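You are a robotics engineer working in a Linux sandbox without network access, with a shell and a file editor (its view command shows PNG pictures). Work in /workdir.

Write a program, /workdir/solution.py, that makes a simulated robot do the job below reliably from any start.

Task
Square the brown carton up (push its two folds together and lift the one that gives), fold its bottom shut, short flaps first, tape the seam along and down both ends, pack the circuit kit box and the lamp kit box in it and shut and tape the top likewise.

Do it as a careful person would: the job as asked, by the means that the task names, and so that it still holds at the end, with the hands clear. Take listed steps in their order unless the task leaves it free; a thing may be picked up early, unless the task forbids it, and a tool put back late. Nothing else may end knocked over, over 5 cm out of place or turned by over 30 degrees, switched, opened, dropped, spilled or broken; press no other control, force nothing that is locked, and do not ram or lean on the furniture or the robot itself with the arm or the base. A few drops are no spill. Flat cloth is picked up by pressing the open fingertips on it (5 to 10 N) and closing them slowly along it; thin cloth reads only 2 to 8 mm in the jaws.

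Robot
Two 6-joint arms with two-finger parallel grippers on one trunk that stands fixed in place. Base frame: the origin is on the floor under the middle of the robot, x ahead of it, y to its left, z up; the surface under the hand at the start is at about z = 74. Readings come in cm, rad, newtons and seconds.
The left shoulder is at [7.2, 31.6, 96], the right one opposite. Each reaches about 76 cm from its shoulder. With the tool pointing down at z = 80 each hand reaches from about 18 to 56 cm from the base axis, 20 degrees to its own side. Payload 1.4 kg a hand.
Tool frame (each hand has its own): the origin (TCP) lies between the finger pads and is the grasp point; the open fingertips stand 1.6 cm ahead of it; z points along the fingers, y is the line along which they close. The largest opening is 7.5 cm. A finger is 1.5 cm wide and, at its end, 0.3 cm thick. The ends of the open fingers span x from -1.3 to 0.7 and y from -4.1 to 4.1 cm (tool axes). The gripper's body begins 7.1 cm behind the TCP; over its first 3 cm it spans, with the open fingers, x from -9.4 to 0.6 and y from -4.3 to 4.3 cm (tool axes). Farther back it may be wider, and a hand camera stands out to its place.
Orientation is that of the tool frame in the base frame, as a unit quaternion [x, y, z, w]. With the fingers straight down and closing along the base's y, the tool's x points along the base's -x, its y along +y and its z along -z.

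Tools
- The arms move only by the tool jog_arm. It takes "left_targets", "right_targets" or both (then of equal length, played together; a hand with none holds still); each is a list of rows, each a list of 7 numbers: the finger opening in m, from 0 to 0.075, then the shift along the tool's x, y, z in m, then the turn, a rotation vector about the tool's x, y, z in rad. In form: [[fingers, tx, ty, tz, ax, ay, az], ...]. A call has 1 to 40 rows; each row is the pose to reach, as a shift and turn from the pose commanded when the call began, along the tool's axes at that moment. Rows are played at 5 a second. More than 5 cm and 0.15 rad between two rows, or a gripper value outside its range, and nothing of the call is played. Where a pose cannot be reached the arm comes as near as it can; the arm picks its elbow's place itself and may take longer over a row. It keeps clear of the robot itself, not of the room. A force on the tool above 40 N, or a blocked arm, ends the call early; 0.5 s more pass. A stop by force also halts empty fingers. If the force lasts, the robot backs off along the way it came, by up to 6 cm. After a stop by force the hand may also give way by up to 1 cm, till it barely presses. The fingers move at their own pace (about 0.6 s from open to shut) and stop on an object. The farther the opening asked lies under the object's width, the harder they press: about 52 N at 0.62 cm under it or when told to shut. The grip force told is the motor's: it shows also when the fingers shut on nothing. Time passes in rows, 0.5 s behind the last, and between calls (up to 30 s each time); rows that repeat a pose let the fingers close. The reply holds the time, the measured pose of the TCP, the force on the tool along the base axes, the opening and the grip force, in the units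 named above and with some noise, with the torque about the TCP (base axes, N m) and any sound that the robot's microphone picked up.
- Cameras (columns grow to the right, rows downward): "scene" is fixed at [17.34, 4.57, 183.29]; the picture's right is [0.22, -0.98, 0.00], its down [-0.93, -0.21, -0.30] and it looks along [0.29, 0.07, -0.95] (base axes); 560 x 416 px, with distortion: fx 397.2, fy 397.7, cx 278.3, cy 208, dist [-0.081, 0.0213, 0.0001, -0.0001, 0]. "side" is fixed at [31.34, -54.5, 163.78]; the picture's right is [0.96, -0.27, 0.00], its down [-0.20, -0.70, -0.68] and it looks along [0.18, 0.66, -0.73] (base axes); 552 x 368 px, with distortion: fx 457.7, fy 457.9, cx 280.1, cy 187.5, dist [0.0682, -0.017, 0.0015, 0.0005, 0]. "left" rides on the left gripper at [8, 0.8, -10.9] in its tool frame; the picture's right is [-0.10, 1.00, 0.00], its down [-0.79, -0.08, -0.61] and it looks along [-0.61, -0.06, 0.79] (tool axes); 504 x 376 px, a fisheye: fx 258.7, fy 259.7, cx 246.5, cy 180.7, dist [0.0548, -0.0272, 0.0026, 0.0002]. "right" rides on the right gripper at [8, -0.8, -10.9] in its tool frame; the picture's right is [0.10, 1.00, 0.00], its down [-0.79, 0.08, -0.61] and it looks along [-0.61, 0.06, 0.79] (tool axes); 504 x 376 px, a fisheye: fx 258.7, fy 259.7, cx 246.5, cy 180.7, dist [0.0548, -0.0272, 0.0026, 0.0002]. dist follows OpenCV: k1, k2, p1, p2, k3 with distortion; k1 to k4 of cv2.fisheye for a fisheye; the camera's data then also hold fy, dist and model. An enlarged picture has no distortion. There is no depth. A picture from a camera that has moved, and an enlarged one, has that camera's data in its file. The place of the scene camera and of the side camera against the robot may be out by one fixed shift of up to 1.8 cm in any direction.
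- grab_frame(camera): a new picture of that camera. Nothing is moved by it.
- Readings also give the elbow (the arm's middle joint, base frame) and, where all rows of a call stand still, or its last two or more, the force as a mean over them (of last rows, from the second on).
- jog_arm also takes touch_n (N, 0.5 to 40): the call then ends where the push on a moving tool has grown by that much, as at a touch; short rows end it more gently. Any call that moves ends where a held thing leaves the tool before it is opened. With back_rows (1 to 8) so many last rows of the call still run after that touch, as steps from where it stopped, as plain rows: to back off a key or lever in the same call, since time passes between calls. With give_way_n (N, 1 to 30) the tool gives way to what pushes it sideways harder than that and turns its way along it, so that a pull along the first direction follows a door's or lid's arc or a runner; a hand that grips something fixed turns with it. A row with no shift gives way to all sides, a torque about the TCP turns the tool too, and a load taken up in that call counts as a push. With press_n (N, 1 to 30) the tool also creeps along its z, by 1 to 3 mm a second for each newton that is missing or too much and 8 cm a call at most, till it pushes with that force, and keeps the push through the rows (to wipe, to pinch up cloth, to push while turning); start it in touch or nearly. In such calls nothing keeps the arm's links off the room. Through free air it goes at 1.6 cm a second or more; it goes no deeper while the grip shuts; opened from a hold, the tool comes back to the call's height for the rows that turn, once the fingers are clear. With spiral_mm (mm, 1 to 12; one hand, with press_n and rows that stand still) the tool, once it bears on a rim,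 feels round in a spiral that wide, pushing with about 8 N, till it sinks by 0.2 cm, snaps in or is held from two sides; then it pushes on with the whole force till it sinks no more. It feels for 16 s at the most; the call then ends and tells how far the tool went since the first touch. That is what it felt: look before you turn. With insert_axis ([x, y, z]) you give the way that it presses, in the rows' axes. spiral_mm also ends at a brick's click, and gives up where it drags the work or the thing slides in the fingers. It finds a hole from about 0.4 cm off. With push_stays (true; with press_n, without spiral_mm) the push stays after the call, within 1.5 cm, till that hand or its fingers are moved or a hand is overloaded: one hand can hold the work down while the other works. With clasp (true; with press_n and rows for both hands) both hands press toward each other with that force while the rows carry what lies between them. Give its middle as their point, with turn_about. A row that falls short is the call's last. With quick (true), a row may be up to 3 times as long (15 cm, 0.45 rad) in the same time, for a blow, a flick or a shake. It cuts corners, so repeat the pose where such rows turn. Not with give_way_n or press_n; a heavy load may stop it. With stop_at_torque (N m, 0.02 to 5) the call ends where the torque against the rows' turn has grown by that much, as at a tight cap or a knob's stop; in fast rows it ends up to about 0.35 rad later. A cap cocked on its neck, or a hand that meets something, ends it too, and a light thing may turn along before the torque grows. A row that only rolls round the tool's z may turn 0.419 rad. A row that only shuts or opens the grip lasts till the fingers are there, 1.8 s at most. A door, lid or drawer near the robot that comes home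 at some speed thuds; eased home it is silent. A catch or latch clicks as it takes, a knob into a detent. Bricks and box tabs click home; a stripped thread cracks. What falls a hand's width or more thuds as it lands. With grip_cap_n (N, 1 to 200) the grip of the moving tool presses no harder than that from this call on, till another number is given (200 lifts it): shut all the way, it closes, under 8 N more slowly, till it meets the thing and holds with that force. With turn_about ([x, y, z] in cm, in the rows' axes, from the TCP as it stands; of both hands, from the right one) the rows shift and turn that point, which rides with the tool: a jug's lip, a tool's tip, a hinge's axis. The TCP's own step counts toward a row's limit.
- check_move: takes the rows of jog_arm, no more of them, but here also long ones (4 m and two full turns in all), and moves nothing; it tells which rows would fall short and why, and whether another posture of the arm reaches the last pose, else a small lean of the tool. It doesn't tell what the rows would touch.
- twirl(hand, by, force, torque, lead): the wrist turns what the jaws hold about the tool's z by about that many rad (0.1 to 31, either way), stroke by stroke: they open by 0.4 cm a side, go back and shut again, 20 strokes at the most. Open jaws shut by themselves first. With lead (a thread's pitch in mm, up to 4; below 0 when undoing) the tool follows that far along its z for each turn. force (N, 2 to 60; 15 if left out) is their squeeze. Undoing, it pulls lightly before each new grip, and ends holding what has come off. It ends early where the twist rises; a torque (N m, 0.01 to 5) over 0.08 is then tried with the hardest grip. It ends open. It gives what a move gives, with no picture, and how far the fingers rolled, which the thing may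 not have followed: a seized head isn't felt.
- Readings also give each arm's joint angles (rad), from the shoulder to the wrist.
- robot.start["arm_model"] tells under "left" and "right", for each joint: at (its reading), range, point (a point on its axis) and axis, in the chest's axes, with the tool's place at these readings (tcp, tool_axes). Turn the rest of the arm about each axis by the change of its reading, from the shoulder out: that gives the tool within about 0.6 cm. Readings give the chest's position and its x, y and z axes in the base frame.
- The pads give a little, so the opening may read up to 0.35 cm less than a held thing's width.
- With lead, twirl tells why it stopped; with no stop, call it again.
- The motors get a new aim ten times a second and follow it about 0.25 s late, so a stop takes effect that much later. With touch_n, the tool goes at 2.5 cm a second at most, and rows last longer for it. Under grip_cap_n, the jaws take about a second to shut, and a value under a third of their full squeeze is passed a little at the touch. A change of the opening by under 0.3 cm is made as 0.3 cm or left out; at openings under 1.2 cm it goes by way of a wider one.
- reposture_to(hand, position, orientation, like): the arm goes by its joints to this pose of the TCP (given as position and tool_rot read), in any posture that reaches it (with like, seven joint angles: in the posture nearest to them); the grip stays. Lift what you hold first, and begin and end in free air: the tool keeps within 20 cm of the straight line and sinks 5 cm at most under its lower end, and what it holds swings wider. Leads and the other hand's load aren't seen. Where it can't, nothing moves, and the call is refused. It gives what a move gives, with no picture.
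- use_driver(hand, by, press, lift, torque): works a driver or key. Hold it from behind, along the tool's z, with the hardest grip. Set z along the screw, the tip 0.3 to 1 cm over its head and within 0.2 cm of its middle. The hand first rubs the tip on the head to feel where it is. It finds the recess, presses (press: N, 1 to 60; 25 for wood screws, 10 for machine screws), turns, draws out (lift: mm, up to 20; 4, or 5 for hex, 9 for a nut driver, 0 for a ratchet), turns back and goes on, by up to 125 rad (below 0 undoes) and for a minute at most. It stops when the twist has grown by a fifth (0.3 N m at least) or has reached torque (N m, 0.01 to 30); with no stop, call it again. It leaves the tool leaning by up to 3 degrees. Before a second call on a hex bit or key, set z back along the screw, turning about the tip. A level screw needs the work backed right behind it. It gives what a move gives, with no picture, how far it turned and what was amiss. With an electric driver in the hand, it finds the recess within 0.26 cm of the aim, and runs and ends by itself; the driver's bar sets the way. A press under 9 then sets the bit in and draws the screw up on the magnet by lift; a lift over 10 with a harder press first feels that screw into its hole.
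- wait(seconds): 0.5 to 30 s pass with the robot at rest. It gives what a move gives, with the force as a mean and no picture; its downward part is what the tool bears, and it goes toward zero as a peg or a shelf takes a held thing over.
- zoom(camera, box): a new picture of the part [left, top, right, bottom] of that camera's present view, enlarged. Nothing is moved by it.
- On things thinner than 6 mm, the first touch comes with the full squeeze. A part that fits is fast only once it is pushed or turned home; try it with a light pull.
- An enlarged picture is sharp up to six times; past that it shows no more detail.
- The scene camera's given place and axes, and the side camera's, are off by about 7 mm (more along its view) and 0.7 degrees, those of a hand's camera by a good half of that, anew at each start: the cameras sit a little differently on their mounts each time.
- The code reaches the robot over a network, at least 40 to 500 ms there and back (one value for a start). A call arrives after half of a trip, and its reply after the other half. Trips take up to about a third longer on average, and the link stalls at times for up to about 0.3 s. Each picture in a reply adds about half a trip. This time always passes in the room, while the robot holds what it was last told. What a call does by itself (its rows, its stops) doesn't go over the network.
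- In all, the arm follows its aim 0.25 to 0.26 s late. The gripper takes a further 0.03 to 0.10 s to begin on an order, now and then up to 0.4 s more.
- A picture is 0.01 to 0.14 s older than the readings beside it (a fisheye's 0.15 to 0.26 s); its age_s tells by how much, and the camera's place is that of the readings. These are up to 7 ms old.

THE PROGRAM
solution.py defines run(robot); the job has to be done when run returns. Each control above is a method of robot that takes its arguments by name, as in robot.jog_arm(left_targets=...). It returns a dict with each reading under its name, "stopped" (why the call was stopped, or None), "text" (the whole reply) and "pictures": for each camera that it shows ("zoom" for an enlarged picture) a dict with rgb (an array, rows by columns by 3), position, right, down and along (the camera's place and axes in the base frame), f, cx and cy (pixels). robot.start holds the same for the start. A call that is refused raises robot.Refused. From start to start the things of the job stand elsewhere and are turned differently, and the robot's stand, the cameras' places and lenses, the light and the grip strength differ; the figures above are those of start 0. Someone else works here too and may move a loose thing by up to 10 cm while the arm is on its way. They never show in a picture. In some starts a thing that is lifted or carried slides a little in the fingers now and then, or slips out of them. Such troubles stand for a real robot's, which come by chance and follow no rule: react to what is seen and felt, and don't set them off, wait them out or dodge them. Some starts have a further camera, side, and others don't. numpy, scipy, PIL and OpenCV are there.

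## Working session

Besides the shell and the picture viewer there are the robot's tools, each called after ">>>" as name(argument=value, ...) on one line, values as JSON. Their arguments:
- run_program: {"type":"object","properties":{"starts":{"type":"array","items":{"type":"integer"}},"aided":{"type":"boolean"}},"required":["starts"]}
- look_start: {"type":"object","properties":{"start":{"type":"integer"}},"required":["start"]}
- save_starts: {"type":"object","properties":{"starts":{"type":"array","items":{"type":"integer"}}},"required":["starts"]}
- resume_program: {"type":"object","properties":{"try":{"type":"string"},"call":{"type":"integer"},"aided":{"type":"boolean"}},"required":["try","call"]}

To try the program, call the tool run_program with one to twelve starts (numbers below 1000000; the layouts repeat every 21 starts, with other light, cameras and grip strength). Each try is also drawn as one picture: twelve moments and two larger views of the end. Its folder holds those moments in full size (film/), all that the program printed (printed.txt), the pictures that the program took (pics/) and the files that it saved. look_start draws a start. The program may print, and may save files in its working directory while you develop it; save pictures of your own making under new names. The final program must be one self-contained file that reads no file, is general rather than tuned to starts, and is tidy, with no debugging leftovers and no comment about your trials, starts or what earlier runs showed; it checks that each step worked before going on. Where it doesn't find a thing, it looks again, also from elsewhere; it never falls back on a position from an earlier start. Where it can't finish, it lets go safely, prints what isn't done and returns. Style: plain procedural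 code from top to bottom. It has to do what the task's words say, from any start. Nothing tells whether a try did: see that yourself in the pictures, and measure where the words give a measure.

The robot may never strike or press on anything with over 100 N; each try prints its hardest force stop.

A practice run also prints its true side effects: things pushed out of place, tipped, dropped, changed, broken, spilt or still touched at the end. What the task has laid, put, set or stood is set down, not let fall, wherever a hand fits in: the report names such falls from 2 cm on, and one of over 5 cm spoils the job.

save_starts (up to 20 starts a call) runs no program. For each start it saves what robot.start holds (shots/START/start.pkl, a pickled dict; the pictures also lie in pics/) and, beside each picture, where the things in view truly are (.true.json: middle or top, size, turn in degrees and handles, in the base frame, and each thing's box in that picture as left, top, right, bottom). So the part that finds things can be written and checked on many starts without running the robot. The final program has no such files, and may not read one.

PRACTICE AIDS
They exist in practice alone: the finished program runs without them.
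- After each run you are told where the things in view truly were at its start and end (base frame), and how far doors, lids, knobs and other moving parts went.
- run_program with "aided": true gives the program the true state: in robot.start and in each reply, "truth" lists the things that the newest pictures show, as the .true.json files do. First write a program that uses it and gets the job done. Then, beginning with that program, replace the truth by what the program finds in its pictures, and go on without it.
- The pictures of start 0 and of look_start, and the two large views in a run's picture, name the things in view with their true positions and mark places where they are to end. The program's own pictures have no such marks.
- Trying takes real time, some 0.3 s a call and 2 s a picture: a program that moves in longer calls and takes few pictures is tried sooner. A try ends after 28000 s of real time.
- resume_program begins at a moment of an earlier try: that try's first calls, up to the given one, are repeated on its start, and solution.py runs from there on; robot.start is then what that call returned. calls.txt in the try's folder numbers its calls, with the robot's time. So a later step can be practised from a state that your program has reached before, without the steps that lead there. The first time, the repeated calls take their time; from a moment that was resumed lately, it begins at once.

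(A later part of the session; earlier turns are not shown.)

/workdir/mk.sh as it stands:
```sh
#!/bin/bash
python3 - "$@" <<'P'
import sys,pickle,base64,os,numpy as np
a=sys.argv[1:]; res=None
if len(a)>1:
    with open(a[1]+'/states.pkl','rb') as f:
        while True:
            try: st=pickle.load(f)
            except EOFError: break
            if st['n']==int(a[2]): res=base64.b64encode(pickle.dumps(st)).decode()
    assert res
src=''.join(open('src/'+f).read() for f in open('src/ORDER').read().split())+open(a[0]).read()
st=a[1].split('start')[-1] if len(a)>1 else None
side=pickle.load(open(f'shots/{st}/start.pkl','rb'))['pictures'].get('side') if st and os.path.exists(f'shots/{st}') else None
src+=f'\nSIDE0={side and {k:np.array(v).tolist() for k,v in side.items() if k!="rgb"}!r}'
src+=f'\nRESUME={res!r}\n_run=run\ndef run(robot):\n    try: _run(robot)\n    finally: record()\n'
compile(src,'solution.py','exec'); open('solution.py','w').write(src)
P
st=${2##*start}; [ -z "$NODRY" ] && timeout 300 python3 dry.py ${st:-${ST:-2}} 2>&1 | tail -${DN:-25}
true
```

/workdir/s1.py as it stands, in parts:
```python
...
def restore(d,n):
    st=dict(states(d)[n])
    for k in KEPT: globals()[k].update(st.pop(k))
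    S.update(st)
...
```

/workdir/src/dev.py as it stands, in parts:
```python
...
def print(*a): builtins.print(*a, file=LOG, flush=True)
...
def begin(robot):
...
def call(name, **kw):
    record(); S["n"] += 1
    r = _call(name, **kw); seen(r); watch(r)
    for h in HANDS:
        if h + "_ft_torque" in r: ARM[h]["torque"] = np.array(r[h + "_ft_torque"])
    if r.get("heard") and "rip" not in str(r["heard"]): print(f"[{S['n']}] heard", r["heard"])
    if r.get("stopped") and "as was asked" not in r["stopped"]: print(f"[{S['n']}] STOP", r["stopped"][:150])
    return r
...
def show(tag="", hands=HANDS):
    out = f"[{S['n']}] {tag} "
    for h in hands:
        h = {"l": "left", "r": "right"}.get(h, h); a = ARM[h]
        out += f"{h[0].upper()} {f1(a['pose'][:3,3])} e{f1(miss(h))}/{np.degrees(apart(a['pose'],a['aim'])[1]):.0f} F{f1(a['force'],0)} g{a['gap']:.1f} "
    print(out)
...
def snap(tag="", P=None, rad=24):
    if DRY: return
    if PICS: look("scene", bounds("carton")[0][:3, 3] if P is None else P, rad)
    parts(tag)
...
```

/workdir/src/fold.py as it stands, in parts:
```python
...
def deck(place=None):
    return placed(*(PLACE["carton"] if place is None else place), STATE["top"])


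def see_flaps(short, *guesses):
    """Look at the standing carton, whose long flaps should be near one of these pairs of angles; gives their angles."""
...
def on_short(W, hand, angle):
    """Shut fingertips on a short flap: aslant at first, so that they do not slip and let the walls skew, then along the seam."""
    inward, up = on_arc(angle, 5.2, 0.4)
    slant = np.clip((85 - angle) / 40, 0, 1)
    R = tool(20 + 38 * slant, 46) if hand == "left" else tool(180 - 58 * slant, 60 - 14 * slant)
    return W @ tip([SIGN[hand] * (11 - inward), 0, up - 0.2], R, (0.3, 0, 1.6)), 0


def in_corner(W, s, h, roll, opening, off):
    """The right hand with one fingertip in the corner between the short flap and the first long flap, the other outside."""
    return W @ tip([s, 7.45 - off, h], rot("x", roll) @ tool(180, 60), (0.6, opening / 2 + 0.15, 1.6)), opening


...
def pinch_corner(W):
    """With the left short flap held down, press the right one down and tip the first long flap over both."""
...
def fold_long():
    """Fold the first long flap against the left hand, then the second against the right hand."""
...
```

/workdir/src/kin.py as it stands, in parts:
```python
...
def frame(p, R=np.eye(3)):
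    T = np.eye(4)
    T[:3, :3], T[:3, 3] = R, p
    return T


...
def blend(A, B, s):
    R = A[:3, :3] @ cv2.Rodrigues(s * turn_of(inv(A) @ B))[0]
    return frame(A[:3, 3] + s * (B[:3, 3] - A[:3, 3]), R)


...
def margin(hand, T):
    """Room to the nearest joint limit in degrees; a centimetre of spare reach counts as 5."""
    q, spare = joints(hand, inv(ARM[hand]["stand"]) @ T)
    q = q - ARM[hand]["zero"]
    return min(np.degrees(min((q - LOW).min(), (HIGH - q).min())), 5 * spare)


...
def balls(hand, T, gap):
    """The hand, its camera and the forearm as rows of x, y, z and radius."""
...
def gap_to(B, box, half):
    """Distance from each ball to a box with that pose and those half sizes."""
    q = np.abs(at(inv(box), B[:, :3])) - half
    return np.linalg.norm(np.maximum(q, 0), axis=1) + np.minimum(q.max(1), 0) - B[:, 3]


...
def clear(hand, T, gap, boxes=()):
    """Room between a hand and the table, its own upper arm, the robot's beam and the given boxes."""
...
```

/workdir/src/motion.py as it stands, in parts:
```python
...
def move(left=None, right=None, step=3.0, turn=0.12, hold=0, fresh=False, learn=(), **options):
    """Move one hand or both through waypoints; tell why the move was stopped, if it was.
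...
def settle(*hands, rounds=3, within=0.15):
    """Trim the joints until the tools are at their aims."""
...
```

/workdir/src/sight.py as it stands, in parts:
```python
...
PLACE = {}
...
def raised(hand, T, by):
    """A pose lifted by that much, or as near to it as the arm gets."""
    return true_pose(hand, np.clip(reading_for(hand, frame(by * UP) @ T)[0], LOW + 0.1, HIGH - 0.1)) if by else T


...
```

```bash
cd /workdir && grep -n "" runs/086_start0/log.txt | sed -n '/==== .* fold the bottom/,+45p' | cut -c1-190
```

```text
38:==== [82] fold the bottom shut
39:flaps 42.9,6.9,-95.2,-2.3,1.0 0.11,0.08,0.69,1.20,2.90 0.82
40:[83]  c 42.6,6.7,86.6 y-95 t90 wall 88 88 b(lrfb) 1 -0 1 -1 t(lrfb) 1 0 1 -1
41:[86] short L 43.0,15.7,97.0 e0.1,0.7,0.1/2 F0,5,6 g0.0 R 42.0,-2.2,97.1 e0.5,-1.0,0.2/3 F-3,-7,2 g0.0 
42:[86]  c 43.0,6.8,86.6 y-94 t90 wall 88 88 b(lrfb) 34 33 1 -1 t(lrfb) 1 0 -0 1
43:[87] short L 43.7,13.0,93.7 e0.5,-0.6,0.4/2 F-5,2,1 g0.0 R 42.8,1.4,93.8 e0.4,0.8,0.3/2 F-6,-6,1 g0.0 
44:[87]  c 43.2,6.7,86.6 y-95 t90 wall 89 89 b(lrfb) 82 83 1 -1 t(lrfb) 1 0 1 2
45:[88] short L 42.7,13.9,89.9 e-0.6,-0.8,0.4/3 F-1,-1,5 g0.0 R 41.8,0.0,89.7 e-0.5,0.7,-0.1/2 F5,6,2 g0.0 
46:[88]  c 42.9,6.7,86.6 y-95 t90 wall 89 89 b(lrfb) 121 126 1 -1 t(lrfb) 1 0 3 0
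47:[91] down L 42.9,12.9,93.0 e-0.4,-0.6,-0.2/3 F2,0,-1 g0.0 R 51.2,-0.2,94.8 e0.2,-0.0,0.1/0 F-2,-2,4 g7.5 
48:[91]  c 43.1,6.8,86.6 y-94 t90 wall 87 87 b(lrfb) 91 91 1 -1 t(lrfb) 1 0 1 1
49:[92] pinched L 42.8,12.9,93.0 e-0.4,-0.6,-0.2/2 F2,-0,-1 g0.0 R 48.8,0.2,93.3 e0.5,0.1,0.3/2 F6,4,2 g0.4 
50:[92]  c 43.4,6.8,86.7 y-95 t90 wall 88 88 b(lrfb) 91 88 1 46 t(lrfb) 1 0 2 1
51:tape at 44.0,-9.8,-176.0,66.0 margin 9.1
52:[97] swung R 37.9,-16.5,93.1 e-0.0,-0.1,0.2/1 F-1,-2,8 g0.4 
53:[97]  c 44.0,-10.3,86.8 y-178 t90 wall 88 88 b(lrfb) 86 88 1 52 t(lrfb) 1 0 -1 3
54:flaps 43.1,-9.6,-174.6,22.4,-1.2 0.15,0.12,0.94,2.40,5.98 0.9
55:[99]  c 43.1,-9.9,86.6 y-174 t90 wall 88 88 b(lrfb) 77 88 1 22 t(lrfb) 1 0 -0 1
56:[102] start L 39.2,-0.2,90.1 e0.0,0.1,0.0/0 F-4,2,2 g7.0 R 40.6,-19.7,97.9 e-0.0,0.1,0.1/1 F0,-1,2 g5.9 
57:[102]  c 43.1,-9.9,86.6 y-174 t90 wall 88 88 b(lrfb) 77 88 1 22 t(lrfb) 1 0 -0 1
58:[103] A down L 39.2,0.9,88.9 e-0.0,1.2,-1.2/5 F-0,9,2 g7.0 R 42.7,-18.1,93.7 e2.5,-2.5,0.8/9 F0,-14,18 g5.8 
59:[103]  c 44.3,-7.9,86.6 y-171 t90 wall 87 87 b(lrfb) 79 88 -0 28 t(lrfb) 1 0 6 -3
60:[106] B10 L 39.7,-0.7,98.0 e0.9,0.6,-0.1/4 F-5,19,2 g0.0 R 41.8,-18.8,92.8 e1.6,-3.2,-0.1/10 F2,-18,15 g5.7 
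61:[108] B25 L 39.4,-3.8,99.6 e0.5,-0.9,1.8/5 F4,9,7 g0.0 R 37.8,-19.4,90.3 e-2.4,-3.7,-2.6/13 F-1,-11,-2 g5.8 
62:[110] B40 L 38.4,-5.3,98.5 e-0.7,-1.1,1.4/5 F-2,8,16 g0.0 R 37.2,-19.5,90.0 e-3.0,-3.8,-2.9/14 F-2,-11,-4 g5.8 
63:[112] B55 L 39.1,-4.7,95.4 e-0.1,0.5,-0.8/2 F-2,-1,-3 g0.0 R 38.2,-16.9,90.9 e-2.0,-1.2,-2.0/7 F1,-1,-2 g5.9 
64:[114] B70 L 39.2,-6.0,95.0 e-0.0,-0.0,-0.1/0 F-2,2,-0 g0.0 R 38.5,-16.8,91.1 e-1.7,-1.2,-1.8/6 F-2,-1,-2 g5.9 
65:[115] B88 L 39.3,-6.3,93.5 e-0.0,0.1,-0.0/0 F-4,5,-0 g0.0 R 38.4,-17.0,91.0 e-1.8,-1.3,-1.9/7 F4,1,1 g5.9 
66:[115]  c 40.9,3.6,81.8 y178 t180 wall 88 88 b(lrfb) 79 88 1 25 t(lrfb) 1 0 1 1
67:flaps 40.6,-10.2,-172.5,46.0,46.2 1.15,2.82,9.02,10.00,9.99 0.02
68:[117]  c 40.9,3.6,81.8 y178 t180 wall 88 88 b(lrfb) 79 88 1 25 t(lrfb) 1 0 1 1
69:  locate ['card'] 1.29,2.09,11.99 0.09
70:  locate ['card'] 0.19,0.09,0.90 0.49
71:  locate ['card'] 0.10,0.10,0.72 0.35
72:  locate ['card'] 0.12,0.06,0.56 0.29
73:Stopped: the carton is not to be seen. Not done: fold the bottom shut, tape the bottom, pack the kit boxes, fold the top shut, tape the top.
```

```bash
cd /workdir && sed -n '92,100p' runs/086_start0/calls.txt | cut -c1-120; cat > /tmp/t.py <<'E'
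exec(open('/workdir/s1.py').read())
restore('runs/086_start0',96)
for top in (17.8,10.7):
  S['top']=top
  for place in ([44,-10.3,-178],[42,-8,-170],[46,-20,-184],[40,-4,-160]):
    W=deck(place)
    out=[]
    for roll in (48,54,60,66,72):
        T=in_corner(W,6,0,roll,0,0.3)[0]
        B=balls('right',T,0); 
        fl=W@frame([0,-7.6,3.75]); g=gap_to(B,fl,np.array([11,0.15,3.75])).min()
        out.append(f"{roll}:m{margin('right',T):.0f} c{clear('right',T,0):.1f} B{g:.1f}")
    print(top,place,*out)
E
python3 /tmp/t.py
```

```text
92 208.2 s jog_arm
93 211.3 s jog_arm
94 219.1 s jog_arm
95 221.2 s jog_arm
96 222.5 s jog_arm
97 223.8 s jog_arm
98 227.8 s jog_arm
99 228.2 s zoom
100 233.2 s jog_arm
17.8 [44, -10.3, -178] 48:m26 c9.6 B1.4 54:m20 c9.3 B-0.1 60:m13 c8.9 B-1.6 66:m5 c8.5 B-2.0 72:m-5 c8.1 B-2.1
17.8 [42, -8, -170] 48:m32 c8.7 B1.4 54:m28 c8.2 B-0.1 60:m23 c7.7 B-1.6 66:m16 c7.2 B-2.0 72:m7 c6.8 B-2.1
17.8 [46, -20, -184] 48:m33 c11.0 B1.4 54:m28 c10.7 B-0.1 60:m23 c10.4 B-1.6 66:m18 c10.1 B-2.0 72:m14 c9.8 B-2.1
17.8 [40, -4, -160] 48:m33 c8.2 B1.4 54:m28 c7.7 B-0.1 60:m23 c7.1 B-1.6 66:m18 c6.6 B-2.0 72:m14 c6.0 B-2.1
10.7 [44, -10.3, -178] 48:m33 c6.5 B1.4 54:m28 c6.5 B-0.1 60:m24 c6.4 B-1.6 66:m17 c6.4 B-2.0 72:m6 c6.4 B-2.1
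10.7 [42, -8, -170] 48:m32 c5.1 B1.4 54:m28 c5.0 B-0.1 60:m23 c4.9 B-1.6 66:m19 c4.8 B-2.0 72:m16 c4.8 B-2.1
10.7 [46, -20, -184] 48:m33 c8.3 B1.4 54:m28 c8.3 B-0.1 60:m23 c8.3 B-1.6 66:m18 c8.4 B-2.0 72:m14 c8.4 B-2.1
10.7 [40, -4, -160] 48:m33 c4.4 B1.4 54:m28 c4.2 B-0.1 60:m23 c4.0 B-1.6 66:m18 c3.9 B-2.0 72:m14 c3.7 B-2.1
```

```bash
cd /workdir && for d in runs/08[346]_start*; do grep -A3 " swung " $d/log.txt | grep " c " | sed -E 's/.* y(-?[0-9]+) t[0-9]+ wall/ y\1 w/; s/b\(lrfb\)/b/; s/t\(lrfb\)/t/' | paste - - | sed "s|^|${d#runs/} |"; done | cut -c1-130
```

```text
083_start0  y-179 w 90 90 b 87 87 -1 54 t 1 -0 -0 2	 y-177 w 89 89 b 80 85 -1 22 t 1 -0 0 1
083_start0  y6 w - - b - - - - t 87 87 - -	 y5 w 90 90 b 90 90 90 90 t 83 84 -0 25
083_start1  y-173 w 83 83 b 8 75 -9 -20 t -1 3 8 0	 y180 w 71 71 b 5 38 -6 -15 t -1 1 1 0
083_start2  y-178 w 91 91 b 88 87 -1 54 t 0 -0 -0 3	 y-177 w 89 89 b 81 84 -1 22 t 0 -0 0 0
083_start2  y11 w - 89 b - - - - t 86 88 - -	 y9 w 89 89 b 90 - 90 90 t 81 86 -2 25
083_start3  y-178 w 89 89 b 86 88 -1 52 t 0 -0 -0 2	 y-176 w 88 88 b 78 87 -1 22 t 0 -0 -0 1
083_start3  y14 w - 89 b 90 - - - t 86 - -0 -	 y13 w 89 89 b 90 90 90 90 t 82 86 -0 26
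083_start5  y-177 w 92 92 b 89 85 -3 52 t 0 -0 0 2	 y-177 w 89 89 b 82 85 -1 27 t 0 -0 0 0
084_start10  y173 w 91 91 b 88 86 -1 54 t 1 -0 -0 2	 y176 w 88 88 b 79 87 -1 23 t 1 -0 0 1
084_start11  y-173 w 90 90 b 88 87 -1 53 t 0 0 1 1	 y-174 w 89 89 b 82 85 -1 25 t 0 0 1 0
084_start11  y14 w - 89 b 90 - - - t 87 - -0 -	 y13 w 89 89 b 90 - 90 90 t 83 85 -0 26
084_start13  y-173 w 90 90 b 88 87 -1 54 t 0 -0 2 0	 y-172 w - 89 b 80 86 -1 23 t 0 - 1 0
084_start13  y16 w - 89 b - - - - t 87 - - -	 y15 w 89 89 b 90 90 90 90 t 82 85 -1 27
084_start6  y-178 w 92 92 b 88 86 -2 54 t 1 -0 -0 2	 y-177 w 90 90 b 82 84 -1 24 t 1 -0 0 0
084_start8  y-144 w 2 2 b 2 0 -1 0 t -0 -0 1 1	 y-180 w 18 18 b 1 2 -1 -1 t -1 1 1 -1
084_start9  y-178 w 91 91 b 88 86 -1 54 t 0 0 0 1	 y-178 w 90 90 b 83 82 -1 22 t 0 0 1 0
084_start9  y6 w - 90 b - - - - t 87 - - -	 y5 w 90 90 b 90 90 90 90 t 84 83 -0 25
086_start0  y-178 w 88 88 b 86 88 1 52 t 1 0 -1 3	 y-174 w 88 88 b 77 88 1 22 t 1 0 -0 1
086_start1  y-179 w 88 88 b 86 88 -1 54 t 0 -0 1 1	 y-176 w 88 88 b 77 88 -1 22 t 0 -0 0 1
086_start12  y-175 w 87 87 b 85 89 0 53 t 0 -0 0 1	 y-176 w 88 88 b 78 88 0 24 t 0 -0 0 1
086_start14  y175 w 90 90 b 88 87 -1 54 t 1 0 2 -0	 y174 w 89 89 b 82 84 -1 25 t 1 0 1 -0
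086_start15  y178 w 91 91 b 88 87 -2 54 t 0 0 -0 2	 y-178 w 88 88 b 80 86 -1 25 t 0 - 0 1
086_start17  y171 w 91 91 b 88 87 -3 55 t 0 -0 0 2	 y173 w 89 89 b 81 86 -1 26 t 0 - 0 1
086_start18  y-167 w 87 87 b 85 89 -0 54 t 0 0 1 1	 y-164 w 87 87 b 76 92 -0 22 t 0 0 1 1
086_start19  y-178 w 89 89 b 87 88 0 53 t 1 0 0 1	 y-177 w 88 88 b 78 88 0 23 t 1 0 0 1
086_start20  y179 w 90 90 b 88 87 -3 55 t 1 -0 -1 3	 y179 w 89 89 b 82 85 -1 26 t 1 -0 0 -0
086_start7  y175 w 89 89 b 86 88 -0 53 t 1 -0 -0 2	 y176 w 88 88 b 79 86 -0 22 t 1 -0 0 0
086_start8  y-175 w 88 88 b 86 88 1 52 t 0 2 2 0	 y-169 w 88 88 b 77 88 1 22 t 0 1 1 1
```

```bash
cd /workdir && cat > e60.py <<'E'
def run(robot):
    begin(robot)
    place=np.array([44,-9.8,-176.])-[0,.5,2]; B=deck(place)
    for roll in (56,63):
        move(right=in_corner(B, 6, 0, roll, 0, 0.3), turn=0.04, hold=1, learn=["right"]); show("roll","r"); snap()
    settle("right", rounds=2); show("swung", "r"); snap()
    for way in ((0, 45, 0, 0.3), (0.1, 36, 0, 0.3), (0.3, 33, 2.6, 1.3), (5, 32, 3.5, 4.4), (9, 32, 3.5, 7)):
        move(right=in_corner(B, 6, *way), step=1.5, turn=0.08, hold=1); show(str(way),"r"); snap()
    PLACE["carton"]=place
    see_flaps(70,(30,0))
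    fold_long()
    see_flaps(70,(46,46))
E
NODRY=1 ./mk.sh e60.py runs/086_start0 94
```

```text
(no output)
```

>>> resume_program(try="086_start0", call=94, aided=true)

```text
start 0: the program ran to its end; ended at 271 s after 29 calls; force stops 0; side effects: none; picture: runs/087_start0/film.png
truly, at the start (base frame, cm): brown carton middle [44.5, 9.4, 74.2], turned -85.0 degrees; circuit kit box middle [64.4, 25.7, 77.2], turned -12.0 degrees; brown carton inside top [40.0, 9.0, 81.8], turned -85.0 degrees; lamp kit box middle [55.4, 38.9, 77.2], turned -149.0 degrees; red tape gun middle [53.9, -28.1, 76.9], turned 21.0 degrees; brown carton right bottom flap middle [37.8, -9.8, 74.4], turned to -0.0 degrees (shut 90.0, open 0.0); brown carton back bottom flap middle [37.0, -6.3, 75.1], turned to 0.0 degrees (shut 90.0, open 0.0); brown carton right wall middle [46.2, -9.0, 74.4], turned to 2.0 degrees (shut 90.0, open 0.0); brown carton back wall middle [45.9, -5.5, 75.1], turned to 178.0 degrees (shut 90.0, open 0.0); brown carton right top flap middle [54.7, -8.2, 74.4], turned to -0.0 degrees (shut 90.0, open 0.0)
truly, at the end (base frame, cm): brown carton middle [45.2, -0.7, 86.1], turned -176.0 degrees; circuit kit box middle [65.1, 28.2, 77.2], turned -28.0 degrees; brown carton inside top [45.7, -8.1, 90.9], turned -176.0 degrees; lamp kit box middle [55.4, 38.9, 77.2], turned -149.0 degrees; brown carton front bottom flap middle [45.3, -2.9, 94.1], turned to 42.2 degrees (shut 90.0, open 0.0); brown carton back bottom flap middle [45.6, -12.7, 94.0], turned to 52.8 degrees (shut 90.0, open 0.0); brown carton right bottom flap middle [38.1, -8.7, 91.1], turned to 88.2 degrees (shut 90.0, open 0.0); brown carton back wall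 middle [45.9, -16.0, 86.8], turned to 91.5 degrees (shut 90.0, open 0.0); brown carton left bottom flap middle [52.8, -7.5, 91.3], turned to 87.7 degrees (shut 90.0, open 0.0); brown carton right wall middle [34.4, -9.1, 86.3], turned to 88.5 degrees (shut 90.0, open 0.0); brown carton left wall middle [56.7, -7.6, 86.6], turned to 88.5 degrees (shut 90.0, open 0.0); brown carton front top flap middle [45.2, 0.8, 77.6], turned to -28.0 degrees (shut 90.0, open 0.0); brown carton back top flap middle [46.0, -16.3, 77.9], turned to 1.4 degrees (shut 90.0, open 0.0); brown carton right top flap middle [34.4, -9.5, 77.8], turned to -1.4 degrees (shut 90.0, open 0.0); red tape gun middle [54.1, -29.0, 76.9], turned 17.0 degrees; brown carton left top flap middle [56.8, -7.9, 78.1], turned to 0.2 degrees (shut 90.0, open 0.0)
truly, parts that move: brown carton right bottom flap turns from 90 (shut) to 0 (open) degrees: -0 at the start, -0.5 to 125.7 on the way, 88.2 at the end; brown carton back bottom flap turns from 90 (shut) to 0 (open) degrees: 0 at the start, -1.7 to 90.3 on the way, 52.8 at the end; brown carton right wall turns from 90 (shut) to 0 (open) degrees: 2 at the start, 2 to 135 on the way, 88.5 at the end; brown carton back wall turns from 90 (shut) to 0 (open) degrees: 178 at the start, 45 to 178 on the way, 91.5 at the end; brown carton right top flap turns from 90 (shut) to 0 (open) degrees: -0 at the start, -4.6 to -0 on the way, -1.4 at the end; brown carton left bottom flap turns from 90 (shut) to 0 (open) degrees: 0 at the start, 0 to 121.1 on the way, 87.7 at the end; brown carton front bottom flap turns from 90 (shut) to 0 (open) degrees: 0 at the start, -1.5 to 81.4 on the way, 42.2 at the end; brown carton left wall turns from 90 (shut) to 0 (open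) degrees: 2 at the start, 2 to 135 on the way, 88.5 at the end
```

```bash
cd /workdir && cat $(ls -d runs/* | tail -1)/log.txt | cut -c1-150
```

```text
[95] roll R 37.9,-16.2,93.1 e0.0,0.1,0.3/2 F-2,-4,10 g0.4 
[95]  c 44.0,-10.1,86.8 y-178 t90 wall 88 88 b(lrfb) 86 88 1 51 t(lrfb) 1 0 0 1
[96] roll R 38.2,-17.0,94.5 e0.3,-0.8,1.9/6 F1,-5,17 g0.3 
[96]  c 44.4,-12.4,87.3 y-175 t76 wall 87 87 b(lrfb) 85 89 -0 53 t(lrfb) 1 0 -49 3
[98] swung R 37.7,-16.4,92.7 e-0.2,-0.2,-0.0/1 F-1,1,15 g0.4 
[98]  c 44.5,-11.5,86.2 y-178 t81 wall 87 87 b(lrfb) 86 89 -1 55 t(lrfb) 2 -5 -56 0
[99] (0, 45, 0, 0.3) R 38.4,-16.7,93.1 e0.5,-0.1,0.0/2 F-1,1,10 g0.3 
[99]  c 44.7,-10.9,86.3 y-177 t85 wall 87 87 b(lrfb) 84 89 -2 43 t(lrfb) 0 -2 -42 -8
[100] (0.1, 36, 0, 0.3) R 38.6,-16.9,93.4 e0.7,-0.1,0.0/2 F-0,-1,9 g0.3 
[100]  c 44.8,-10.8,86.3 y-177 t86 wall 88 88 b(lrfb) 82 88 -2 35 t(lrfb) 0 -2 -38 -8
[101] (0.3, 33, 2.6, 1.3) R 38.7,-15.5,93.1 e0.8,1.5,-1.2/4 F2,2,2 g2.6 
[101]  c 44.6,-9.6,86.4 y-175 t87 wall 87 87 b(lrfb) 80 95 -1 28 t(lrfb) 0 -1 -29 -2
[102] (5, 32, 3.5, 4.4) R 38.6,-11.9,97.8 e0.8,2.4,-1.5/7 F-3,-6,-2 g3.5 
[102]  c 44.7,-8.8,86.4 y-176 t87 wall 88 88 b(lrfb) 79 88 -1 27 t(lrfb) 0 -1 -28 -2
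[103] (9, 32, 3.5, 7) R 38.3,-9.1,101.5 e0.5,2.6,-1.7/7 F-4,-4,-3 g3.5 
[103]  c 44.7,-8.7,86.4 y-176 t87 wall 88 88 b(lrfb) 79 88 -1 27 t(lrfb) 0 -1 -28 -2
flaps 44.5,-8.3,-177.5,31.7,0.0 0.13,0.18,1.38,2.20,10.00 0.78
[104]  c 44.7,-8.7,86.4 y-176 t87 wall 88 88 b(lrfb) 79 88 -1 27 t(lrfb) 0 -1 -28 -2
[107] start L 41.1,1.1,90.0 e-0.0,-0.0,-0.0/0 F-5,3,2 g7.0 R 41.6,-18.5,97.9 e0.0,-0.0,0.1/1 F-1,-0,2 g5.9 
[107]  c 44.7,-8.7,86.4 y-176 t87 wall 88 88 b(lrfb) 79 88 -1 27 t(lrfb) 0 -1 -28 -2
[108] A down L 41.4,1.3,89.8 e0.3,0.2,-0.2/1 F-4,2,1 g7.0 R 41.3,-14.5,92.3 e-0.0,-0.2,-0.6/1 F-1,-0,5 g5.9 
[108]  c 45.1,-8.2,86.4 y-175 t88 wall 87 87 b(lrfb) 90 90 -1 88 t(lrfb) 0 -2 -28 0
[111] B10 L 40.9,-0.0,98.5 e0.3,-0.1,0.5/1 F-3,2,2 g0.0 R 41.3,-14.4,92.3 e-0.1,-0.2,-0.6/1 F3,-1,5 g5.9 
[113] B25 L 40.9,-1.1,97.4 e0.2,0.3,-0.4/2 F2,4,2 g0.0 R 41.3,-14.5,92.3 e-0.1,-0.2,-0.6/1 F-0,-4,6 g5.9 
[115] B40 L 40.9,-3.0,97.7 e0.2,-0.3,0.6/1 F-3,6,4 g0.0 R 41.3,-14.7,92.3 e-0.1,-0.5,-0.6/1 F4,-1,8 g5.9 
[117] B55 L 40.8,-4.1,96.4 e-0.1,-0.3,0.2/1 F0,2,5 g0.0 R 41.1,-14.5,92.2 e-0.2,-0.3,-0.7/1 F-2,-2,6 g5.9 
[119] B70 L 40.9,-4.6,95.2 e-0.0,-0.1,0.1/0 F-3,3,6 g0.0 R 41.2,-14.7,92.2 e-0.2,-0.5,-0.7/1 F2,1,6 g5.9 
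[121] B88 L 41.0,-5.1,93.5 e0.1,-0.1,-0.1/0 F-3,1,5 g0.0 R 41.1,-14.6,92.2 e-0.2,-0.4,-0.7/1 F0,-1,6 g5.9 
[121]  c 45.1,-8.7,86.4 y-175 t87 wall 87 87 b(lrfb) 90 90 81 90 t(lrfb) 0 -1 -28 4
flaps 44.9,-8.2,-176.5,57.6,40.1 0.11,0.08,0.61,2.73,2.88 0.8
[123]  c 45.1,-8.5,86.4 y-176 t88 wall 88 88 b(lrfb) 88 88 42 53 t(lrfb) 0 -1 -28 1
```

```bash
cd /workdir && cat > e60.py <<'E'
def run(robot):
    begin(robot)
    W=deck()
    call("wait", seconds=12); snap()
    move(left=[on_short(W, "left", a) for a in (100, 92)], right=[on_short(W, "right", 90), raised("right", on_short(W, "right", 70)[0], 7)], step=1.5); snap()
    pinch_corner(W)
    place=np.array([44,-9.8,-176.])-[0,.5,2]; A,B=deck(),deck(place)
    move(right=[in_corner(blend(A, B, s), 6, 0, 48, 0, 0.3) for s in np.linspace(0, 1, 7)[1:]], step=2, turn=0.08, hold=1); snap()
    move(right=in_corner(B, 6, 0, 54, 0, 0.3), turn=0.04, hold=1, learn=["right"])
    settle("right", rounds=2); show("swung", "r"); snap()
    call("wait", seconds=15); snap()
    for way in ((0, 40, 0, 0.3), (0.1, 32, 0, 0.3), (0.3, 30, 2.6, 1.2), (5, 29, 3.5, 4), (9, 29, 3.5, 6.5)):
        move(right=in_corner(B, 6, *way), step=1.5, turn=0.08, hold=1); show(str(way),"r"); snap()
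    PLACE["carton"]=place
    see_flaps(70,(30,0))
    fold_long()
    see_flaps(70,(46,46))
E
NODRY=1 ./mk.sh e60.py runs/086_start0 88
```

```text
(no output)
```

>>> resume_program(try="086_start0", call=88, aided=true)

```text
start 0: the program ran to its end; ended at 296 s after 36 calls; force stops 0; side effects: none; picture: runs/088_start0/film.png
truly, at the start (base frame, cm): brown carton middle [44.5, 9.4, 74.2], turned -85.0 degrees; circuit kit box middle [64.4, 25.7, 77.2], turned -12.0 degrees; brown carton inside top [40.0, 9.0, 81.8], turned -85.0 degrees; lamp kit box middle [55.4, 38.9, 77.2], turned -149.0 degrees; red tape gun middle [53.9, -28.1, 76.9], turned 21.0 degrees; brown carton right bottom flap middle [37.8, -9.8, 74.4], turned to -0.0 degrees (shut 90.0, open 0.0); brown carton back bottom flap middle [37.0, -6.3, 75.1], turned to 0.0 degrees (shut 90.0, open 0.0); brown carton right wall middle [46.2, -9.0, 74.4], turned to 2.0 degrees (shut 90.0, open 0.0); brown carton back wall middle [45.9, -5.5, 75.1], turned to 178.0 degrees (shut 90.0, open 0.0); brown carton right top flap middle [54.7, -8.2, 74.4], turned to -0.0 degrees (shut 90.0, open 0.0)
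truly, at the end (base frame, cm): brown carton middle [43.1, -1.3, 86.6], turned -173.0 degrees; circuit kit box middle [65.1, 28.2, 77.2], turned -28.0 degrees; brown carton inside top [44.0, -8.9, 91.1], turned -173.0 degrees; lamp kit box middle [55.4, 38.9, 77.2], turned -149.0 degrees; brown carton front bottom flap middle [43.4, -4.0, 94.4], turned to 45.3 degrees (shut 90.0, open 0.0); brown carton back bottom flap middle [44.3, -13.5, 94.0], turned to 53.0 degrees (shut 90.0, open 0.0); brown carton right bottom flap middle [36.6, -9.9, 91.5], turned to 88.0 degrees (shut 90.0, open 0.0); brown carton back wall middle [44.7, -16.6, 86.6], turned to 91.2 degrees (shut 90.0, open 0.0); brown carton left bottom flap middle [51.2, -8.0, 91.5], turned to 87.5 degrees (shut 90.0, open 0.0); brown carton right wall middle [32.8, -10.3, 86.6], turned to 88.8 degrees (shut 90.0, open 0.0); brown carton left wall middle [55.0, -7.6, 86.6], turned to 88.8 degrees (shut 90.0, open 0.0); brown carton front top flap middle [43.1, -1.4, 77.8], turned to 2.0 degrees (shut 90.0, open 0.0); brown carton back top flap middle [44.7, -16.5, 77.8], turned to 0.8 degrees (shut 90.0, open 0.0); brown carton right top flap middle [32.8, -10.3, 78.2], turned to 0.0 degrees (shut 90.0, open 0.0); red tape gun middle [53.9, -28.1, 76.9], turned 21.0 degrees; brown carton left top flap middle [54.9, -7.6, 78.2], turned to 1.2 degrees (shut 90.0, open 0.0)
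truly, parts that move: brown carton right bottom flap turns from 90 (shut) to 0 (open) degrees: -0 at the start, -0.5 to 126.5 on the way, 88 at the end; brown carton back bottom flap turns from 90 (shut) to 0 (open) degrees: 0 at the start, -1.7 to 90.3 on the way, 53 at the end; brown carton right wall turns from 90 (shut) to 0 (open) degrees: 2 at the start, 2 to 135 on the way, 88.8 at the end; brown carton back wall turns from 90 (shut) to 0 (open) degrees: 178 at the start, 45 to 178 on the way, 91.2 at the end; brown carton right top flap turns from 90 (shut) to 0 (open) degrees: -0 at the start, -0 to -0 on the way, 0 at the end; brown carton left bottom flap turns from 90 (shut) to 0 (open) degrees: 0 at the start, 0 to 122.1 on the way, 87.5 at the end; brown carton front bottom flap turns from 90 (shut) to 0 (open) degrees: 0 at the start, 0 to 85.5 on the way, 45.3 at the end; brown carton left wall turns from 90 (shut) to 0 (open) degrees: 2 at the start, 2 to 135 on the way, 88.8 at the end
```

```bash
cd /workdir && cat $(ls -d runs/* | tail -1)/log.txt | grep -v "] B[0-9]" | cut -c1-130
```

```text
[89]  c 42.9,6.7,86.6 y-95 t90 wall 89 89 b(lrfb) 122 126 1 -1 t(lrfb) 1 0 3 1
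[90]  c 42.9,6.7,86.6 y-95 t90 wall 89 89 b(lrfb) 92 76 1 -1 t(lrfb) 1 0 2 1
[92] down L 42.8,12.9,93.0 e-0.4,-0.6,-0.2/2 F1,0,-1 g0.0 R 51.2,-0.2,94.8 e0.2,-0.1,0.2/0 F-1,-1,4 g7.5 
[92]  c 43.1,6.8,86.6 y-94 t90 wall 88 88 b(lrfb) 91 91 1 -1 t(lrfb) 1 0 2 1
[93] pinched L 42.8,13.0,93.0 e-0.4,-0.5,-0.2/2 F1,-0,0 g0.0 R 48.8,0.3,93.3 e0.5,0.2,0.2/1 F5,3,2 g0.3 
[93]  c 43.4,6.9,86.7 y-95 t90 wall 88 88 b(lrfb) 91 88 1 48 t(lrfb) 1 0 2 1
[95]  c 44.3,-9.7,86.8 y-176 t90 wall 88 88 b(lrfb) 85 88 1 48 t(lrfb) 1 0 -0 1
[98] swung R 38.0,-16.5,93.1 e0.1,-0.1,0.2/1 F1,1,10 g0.3 
[98]  c 44.1,-10.3,86.8 y-178 t90 wall 88 88 b(lrfb) 86 88 1 53 t(lrfb) 1 0 -1 3
[99]  c 44.1,-10.3,86.8 y-178 t90 wall 88 88 b(lrfb) 86 88 0 53 t(lrfb) 1 0 -1 3
[100] (0, 40, 0, 0.3) R 38.0,-17.0,93.3 e0.0,-0.3,0.1/2 F2,4,7 g0.3 
[100]  c 43.8,-10.4,86.7 y-177 t90 wall 88 88 b(lrfb) 84 88 0 42 t(lrfb) 1 0 -1 3
[101] (0.1, 32, 0, 0.3) R 38.0,-17.3,93.5 e0.1,-0.4,0.1/2 F3,4,8 g0.3 
[101]  c 43.8,-10.5,86.7 y-177 t90 wall 88 88 b(lrfb) 83 88 0 34 t(lrfb) 1 0 -1 3
[102] (0.3, 30, 2.6, 1.2) R 37.7,-17.0,93.7 e-0.3,0.2,-0.6/1 F3,3,0 g2.6 
[102]  c 43.3,-9.8,86.6 y-173 t90 wall 88 88 b(lrfb) 81 91 0 27 t(lrfb) 1 0 -0 1
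[103] (5, 29, 3.5, 4) R 37.6,-14.6,98.6 e-0.3,0.2,-0.6/2 F-2,-2,-2 g3.6 
[103]  c 43.3,-9.7,86.6 y-173 t90 wall 88 88 b(lrfb) 81 87 0 27 t(lrfb) 1 0 0 1
[104] (9, 29, 3.5, 6.5) R 37.4,-12.0,102.5 e-0.4,0.4,-0.7/2 F-3,-6,-3 g3.6 
[104]  c 43.3,-9.7,86.6 y-173 t90 wall 88 88 b(lrfb) 81 87 0 27 t(lrfb) 1 0 0 1
flaps 43.3,-9.5,-174.3,28.3,-2.1 0.12,0.12,0.88,2.33,6.11 0.84
[105]  c 43.3,-9.7,86.6 y-173 t90 wall 88 88 b(lrfb) 81 87 0 27 t(lrfb) 1 0 0 1
[108] start L 39.4,-0.1,90.0 e0.0,0.1,-0.1/0 F-5,3,1 g7.0 R 40.8,-19.7,97.8 e-0.0,0.1,0.0/1 F1,-1,2 g5.9 
[108]  c 43.3,-9.7,86.6 y-173 t90 wall 88 88 b(lrfb) 81 87 0 27 t(lrfb) 1 0 0 1
[109] A down L 39.6,-0.1,89.9 e0.3,0.2,-0.2/1 F-3,2,2 g7.0 R 40.4,-15.7,92.4 e-0.1,-0.1,-0.5/1 F-2,-0,5 g5.9 
[109]  c 43.4,-9.3,86.6 y-173 t90 wall 87 87 b(lrfb) 90 90 0 90 t(lrfb) 1 0 0 1
[122]  c 43.4,-9.5,86.6 y-173 t90 wall 88 88 b(lrfb) 90 90 86 90 t(lrfb) 1 0 2 3
flaps 43.5,-9.0,-173.3,55.1,46.4 0.11,0.07,0.53,2.97,2.96 0.98
[124]  c 43.5,-9.1,86.6 y-173 t90 wall 89 89 b(lrfb) 88 88 45 53 t(lrfb) 1 0 2 1
```

```bash
cd /workdir && cat > /tmp/t.py <<'E'
import glob,re
for d in sorted(glob.glob('runs/08[346]_start*'),key=lambda d:(d[5:8],int(d.split('start')[1]))):
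    cur=None
    for l in open(d+'/log.txt'):
        m=re.match(r'\[(\d+)\] (ready|press [-\d]+|up|high|over|land|press|top|held|edge|corner|down|tilt) (roller true (\S+) l(\S+) read (\S+) l(\S+) F(\S+) dc(\S+) z(\S+) y(\S+))? ?(.*)',l)
        if not m or not m.group(3): continue
        tag=m.group(2); snd=m.group(12); n=len(re.findall('rip',snd))
        if tag=='ready': cur=f"{d[5:]:12s}{m.group(1):>4s} h{m.group(4).split(',')[2]} y{m.group(4).split(',')[1]} "; 
        if cur is None: continue
        if tag.startswith('press '): cur+=f"{tag[6:]}{'*'*n} "
        elif tag=='up': cur+=f"u{m.group(4).split(',')[0][1:]}/{m.group(4).split(',')[2]}{'*'*n} "
        elif tag=='high': cur+=f"H{'*'*n} "
        elif tag=='over': cur+=f"O{'*'*n} | "
        elif tag=='edge': cur+=f"y{m.group(4).split(',')[1]} "
        elif tag=='down': cur+=f"d{m.group(4).split(',')[2]}{'*'*n} "
        elif tag=='tilt':
            cur+='S' if 'snap' in snd else 't'
            if 'snap' in snd: print(cur); cur=None
    if cur: print(cur,'...')
E
python3 /tmp/t.py; grep -m1 -A14 "\] ready" runs/086_start7/log.txt | cut -c1-170
```

```text
083_start0   217 h-3.5 y-0.4 u12.6/-2.3 u12.5/-0.8* u6.4/1.2* H O | y-1.1 d-3.5 d-5.3* tS
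083_start0   415 h-3.4 y-0.1 u12.6/-2.9 u12.5/-1.5* u7.8/0.9* H O | y0.2 d-3.7* d-5.0* tS
083_start2   132 h-3.9 y0.2 u12.5/-2.7* u12.6/-1.3* u7.3/1.2* H O | y-0.3 d-3.3 d-4.8* tS
083_start2   304 h-3.6 y-0.7 u12.5/-2.7 u12.6/-1.2* u7.3/0.9* H O | y-0.2 d-3.4* d-5.0* tS
083_start3   148 h-3.9 y0.5 u12.5/-2.6 u12.6/-1.3* u7.0/1.2* H O | y-0.8 d-3.5 d-4.8* tS
083_start3   319 h-3.6 y0.3 u12.6/-2.3 u12.5/-1.2* u8.0/1.0* H O | y0.3 d-3.3 d-4.3 tS
083_start5   153 h-3.8 y0.3 u12.5/-2.3* u12.5/-0.7* u6.9/1.3* H O | y-0.6 d-4.0* d-5.6 tS
084_start6   137 h-3.8 y-0.2 u12.7/-2.7* u12.4/-1.3* u8.6/1.2* H O | y-0.7 d-3.1 d-5.1* tS
084_start6   200 h-5.1 y-0.5 u11.5/1.0 u10.8/1.4 u10.8/3.4 H O | y0.0 d3.5 d2.5 tttt ...
084_start9   150 h-4.0 y0.2 u12.5/-3.1* u12.7/-1.6* u11.5/0.9* H O | y-0.8 d-3.9* d-5.1 tS
084_start9   318 h-3.8 y-0.3 u12.5/-2.9 u12.4/-1.8* u7.7/0.9* H O | y0.1 d-3.8 d-5.2* tS
084_start10  122 h-3.7 y0.6 u12.5/-2.7* u12.5/-1.1* u7.2/1.2* H O | y-0.1 d-3.5 d-5.1* tS
084_start10  189 h-6.8 y-0.1 u12.6/-2.7 u12.5/-1.5* u9.8/1.2* H O | y-0.7 d-3.3 d-4.9* tS
084_start10  255 h-5.7 y0.6 u13.9/-5.3 u14.5/-0.5 u11.6/1.1 H O | y-0.4 d-3.1* d-4.7* tS
084_start10  326 h-7.1 y0.8 u14.1/-5.2 u14.3/-1.6 u12.2/0.4 H O | y0.4 d-3.7 d-5.2* tS
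084_start11  204 h-4.1 y-0.3 u12.7/-2.5* u12.6/-1.0* u7.4/1.2* H O | y-0.9 d-2.6 d-4.4* tS
084_start11  375 h-3.5 y-0.9 u12.5/-2.7 u12.5/-1.0* u7.4/0.9* H O | y-0.7 d-2.9* d-4.5* tS
084_start13  141 h-4.0 y0.1 u12.7/-2.6* u12.5/-1.6* u9.1/1.2* H O | y-0.7 d-2.9 d-5.0* tS
084_start13  411 h-13.7 y15.0 u12.4/-13.7 u10.6/-13.5 u8.4/-13.6 H O | y38.7  ...
086_start1   190 h-4.2 y-0.4 u12.7/-3.2* u12.6/-1.8* u12.6/-0.8 H* O | y-0.6 d1.2* d1.1 tttt ...
086_start7   149 h-4.5 y0.7 u12.5/-3.3* u12.5/-1.9* u12.7/-0.8 H* O | y-0.3 d-3.5 d-5.2* tS
086_start7   219 h-3.6 y0.1 u12.5/-2.8* u12.6/-1.6* u11.5/0.8* H O | y-0.8 d-3.4 d-5.1* tS
086_start7   284 h-3.9 y0.7 u12.7/-1.7* u12.7/-1.1 u7.7/1.2* H O | y-0.7 d-3.3 d-5.0* tS
086_start7   348 h-5.0 y0.3 u12.5/-3.7* u12.6/-2.6 u12.5/-1.3* H* O | y1.0 d-1.7 d-2.8 tttt ...
086_start8   171 h-9.3 y2.9 u19.2/-4.7 u19.4/-3.3 u19.9/-0.7 H O |  ...
086_start14  135 h-3.5 y0.5 u12.5/-2.0* u12.6/-0.9 u7.5/1.2* H O | y-0.1 d-2.8 d-4.4* tS
086_start14  201 h-3.7 y0.0 u12.6/-2.4 u12.5/-1.1* u7.8/1.2* H O | y-0.8 d-2.9* d-4.5* tS
086_start14  266 h-3.6 y0.5 u12.7/-2.3 u12.5/-1.0* u7.3/1.2* H O | y-0.5 d-2.9 d-4.7* tS
086_start14  330 h-3.4 y0.5 u12.6/-2.4 u12.4/-1.1* u7.5/1.2* H O | y-0.6 d-3.2* d-4.4* tS
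086_start15  192 h-3.8 y-0.2 u12.5/-2.4 u12.4/-0.8* u7.8/1.2* H O | y-2.0 d-3.6 d-5.3* tS
086_start15  259 h-3.9 y0.4 u12.5/-2.8 u12.6/-0.7* u11.4/0.8* H O | y-0.9 d-4.1* d-5.7 tS
086_start15  338 h-3.6 y0.5 u12.6/-2.5 u12.7/-1.2* u8.2/1.3* H O | y-1.7 d-3.5 d-5.3* tS
086_start15  406 h-3.7 y0.8 u12.5/-2.5 u12.5/-1.2* u8.7/1.2* H O | y-1.0 d-3.6 d-5.6* tS
086_start17  139 h-3.4 y-0.9 u12.6/-2.9* u12.6/-1.4* u11.8/0.9* H O | y-0.8 d-3.3 d-5.4* tS
086_start17  208 h-4.2 y-0.3 u12.5/-2.6 u12.4/-1.5* u11.6/0.9* H O | y-0.7 d-3.8 d-5.4* tS
086_start17  278 h-4.4 y-0.7 u12.5/-3.4* u12.5/-2.1 u12.6/-1.0* H* O | y-1.0 d-4.0 d-5.5* tS
086_start17  361 h-3.7 y-0.8 u12.6/-2.8 u12.7/-1.4* u11.7/0.9* H O | y-0.8 d-3.2 d-5.1* tS
086_start19  227 h-3.9 y0.1 u12.6/-3.4* u12.6/-2.1 u12.4/-0.8* H* O | y-0.3 d-3.7 d-5.1* tS
086_start20  244 h-4.1 y0.1 u12.7/-3.2* u12.7/-1.9* u12.5/-0.4 H* O | y-0.4 d-3.5 d-5.8* tS
[149] ready roller true -13.5,0.7,-4.5 l16 read -13.6,0.2,-4.2 l17 F12,-2,-6 dc-0.1,0.2 z86.6 y176 
[149]  L 42.4,-15.0,91.7 e-0.3,0.7,-1.7/2 F2,-3,27 g4.8 
[150] press 4.0 roller true -12.8,0.7,-5.0 l17 read -12.3,-0.1,-4.6 l16 F-16,-0,-2 dc-0.1,0.2 z86.6 y176 
[151] press 7.0 roller true -12.6,0.8,-4.5 l17 read -12.0,-0.1,-4.1 l16 F-17,0,-4 dc-0.1,0.2 z86.6 y176 
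[152] press 9.0 roller true -12.6,0.7,-4.5 l17 read -11.8,-0.1,-4.0 l17 F-19,-0,-2 dc-0.1,0.2 z86.6 y176 
[153] press 11.0 roller true -12.5,0.9,-4.5 l18 read -11.6,-0.1,-4.0 l17 F-7,-1,-8 dc-0.1,0.2 z86.6 y176 
[154] press 13.0 roller true -12.6,0.9,-4.4 l18 read -11.4,-0.1,-4.0 l16 F-18,-0,-2 dc-0.1,0.2 z86.6 y176 
[155] up roller true -12.5,0.5,-3.3 l17 read -10.3,-0.3,-2.8 l16 F-7,0,-6 dc1.1,0.2 z86.6 y175 rip
[156] up roller true -12.5,0.2,-1.9 l19 read -10.3,-0.4,-1.5 l18 F-16,1,-3 dc1.1,0.2 z86.6 y175 rip
[157] up roller true -12.7,0.1,-0.8 l23 read -10.2,-0.4,-0.4 l21 F-13,0,-4 dc1.1,0.2 z86.6 y175 
  track -1.2,0.1,-0.7
[159] high roller true -11.7,0.0,3.0 l25 read -11.3,-0.4,3.3 l25 F-5,0,-3 dc-0.2,0.2 z86.6 y175 rip
  track 0.0,-0.0,0.1
[161] over roller true -11.1,0.7,2.7 l29 read -10.4,0.2,2.7 l28 F-0,0,-7 dc-0.1,0.2 z86.6 y175 
[162] land roller true -10.9,0.9,1.1 l29 read -10.2,0.3,1.1 l29 F-6,2,6 dc-0.1,0.1 z86.6 y175 
```

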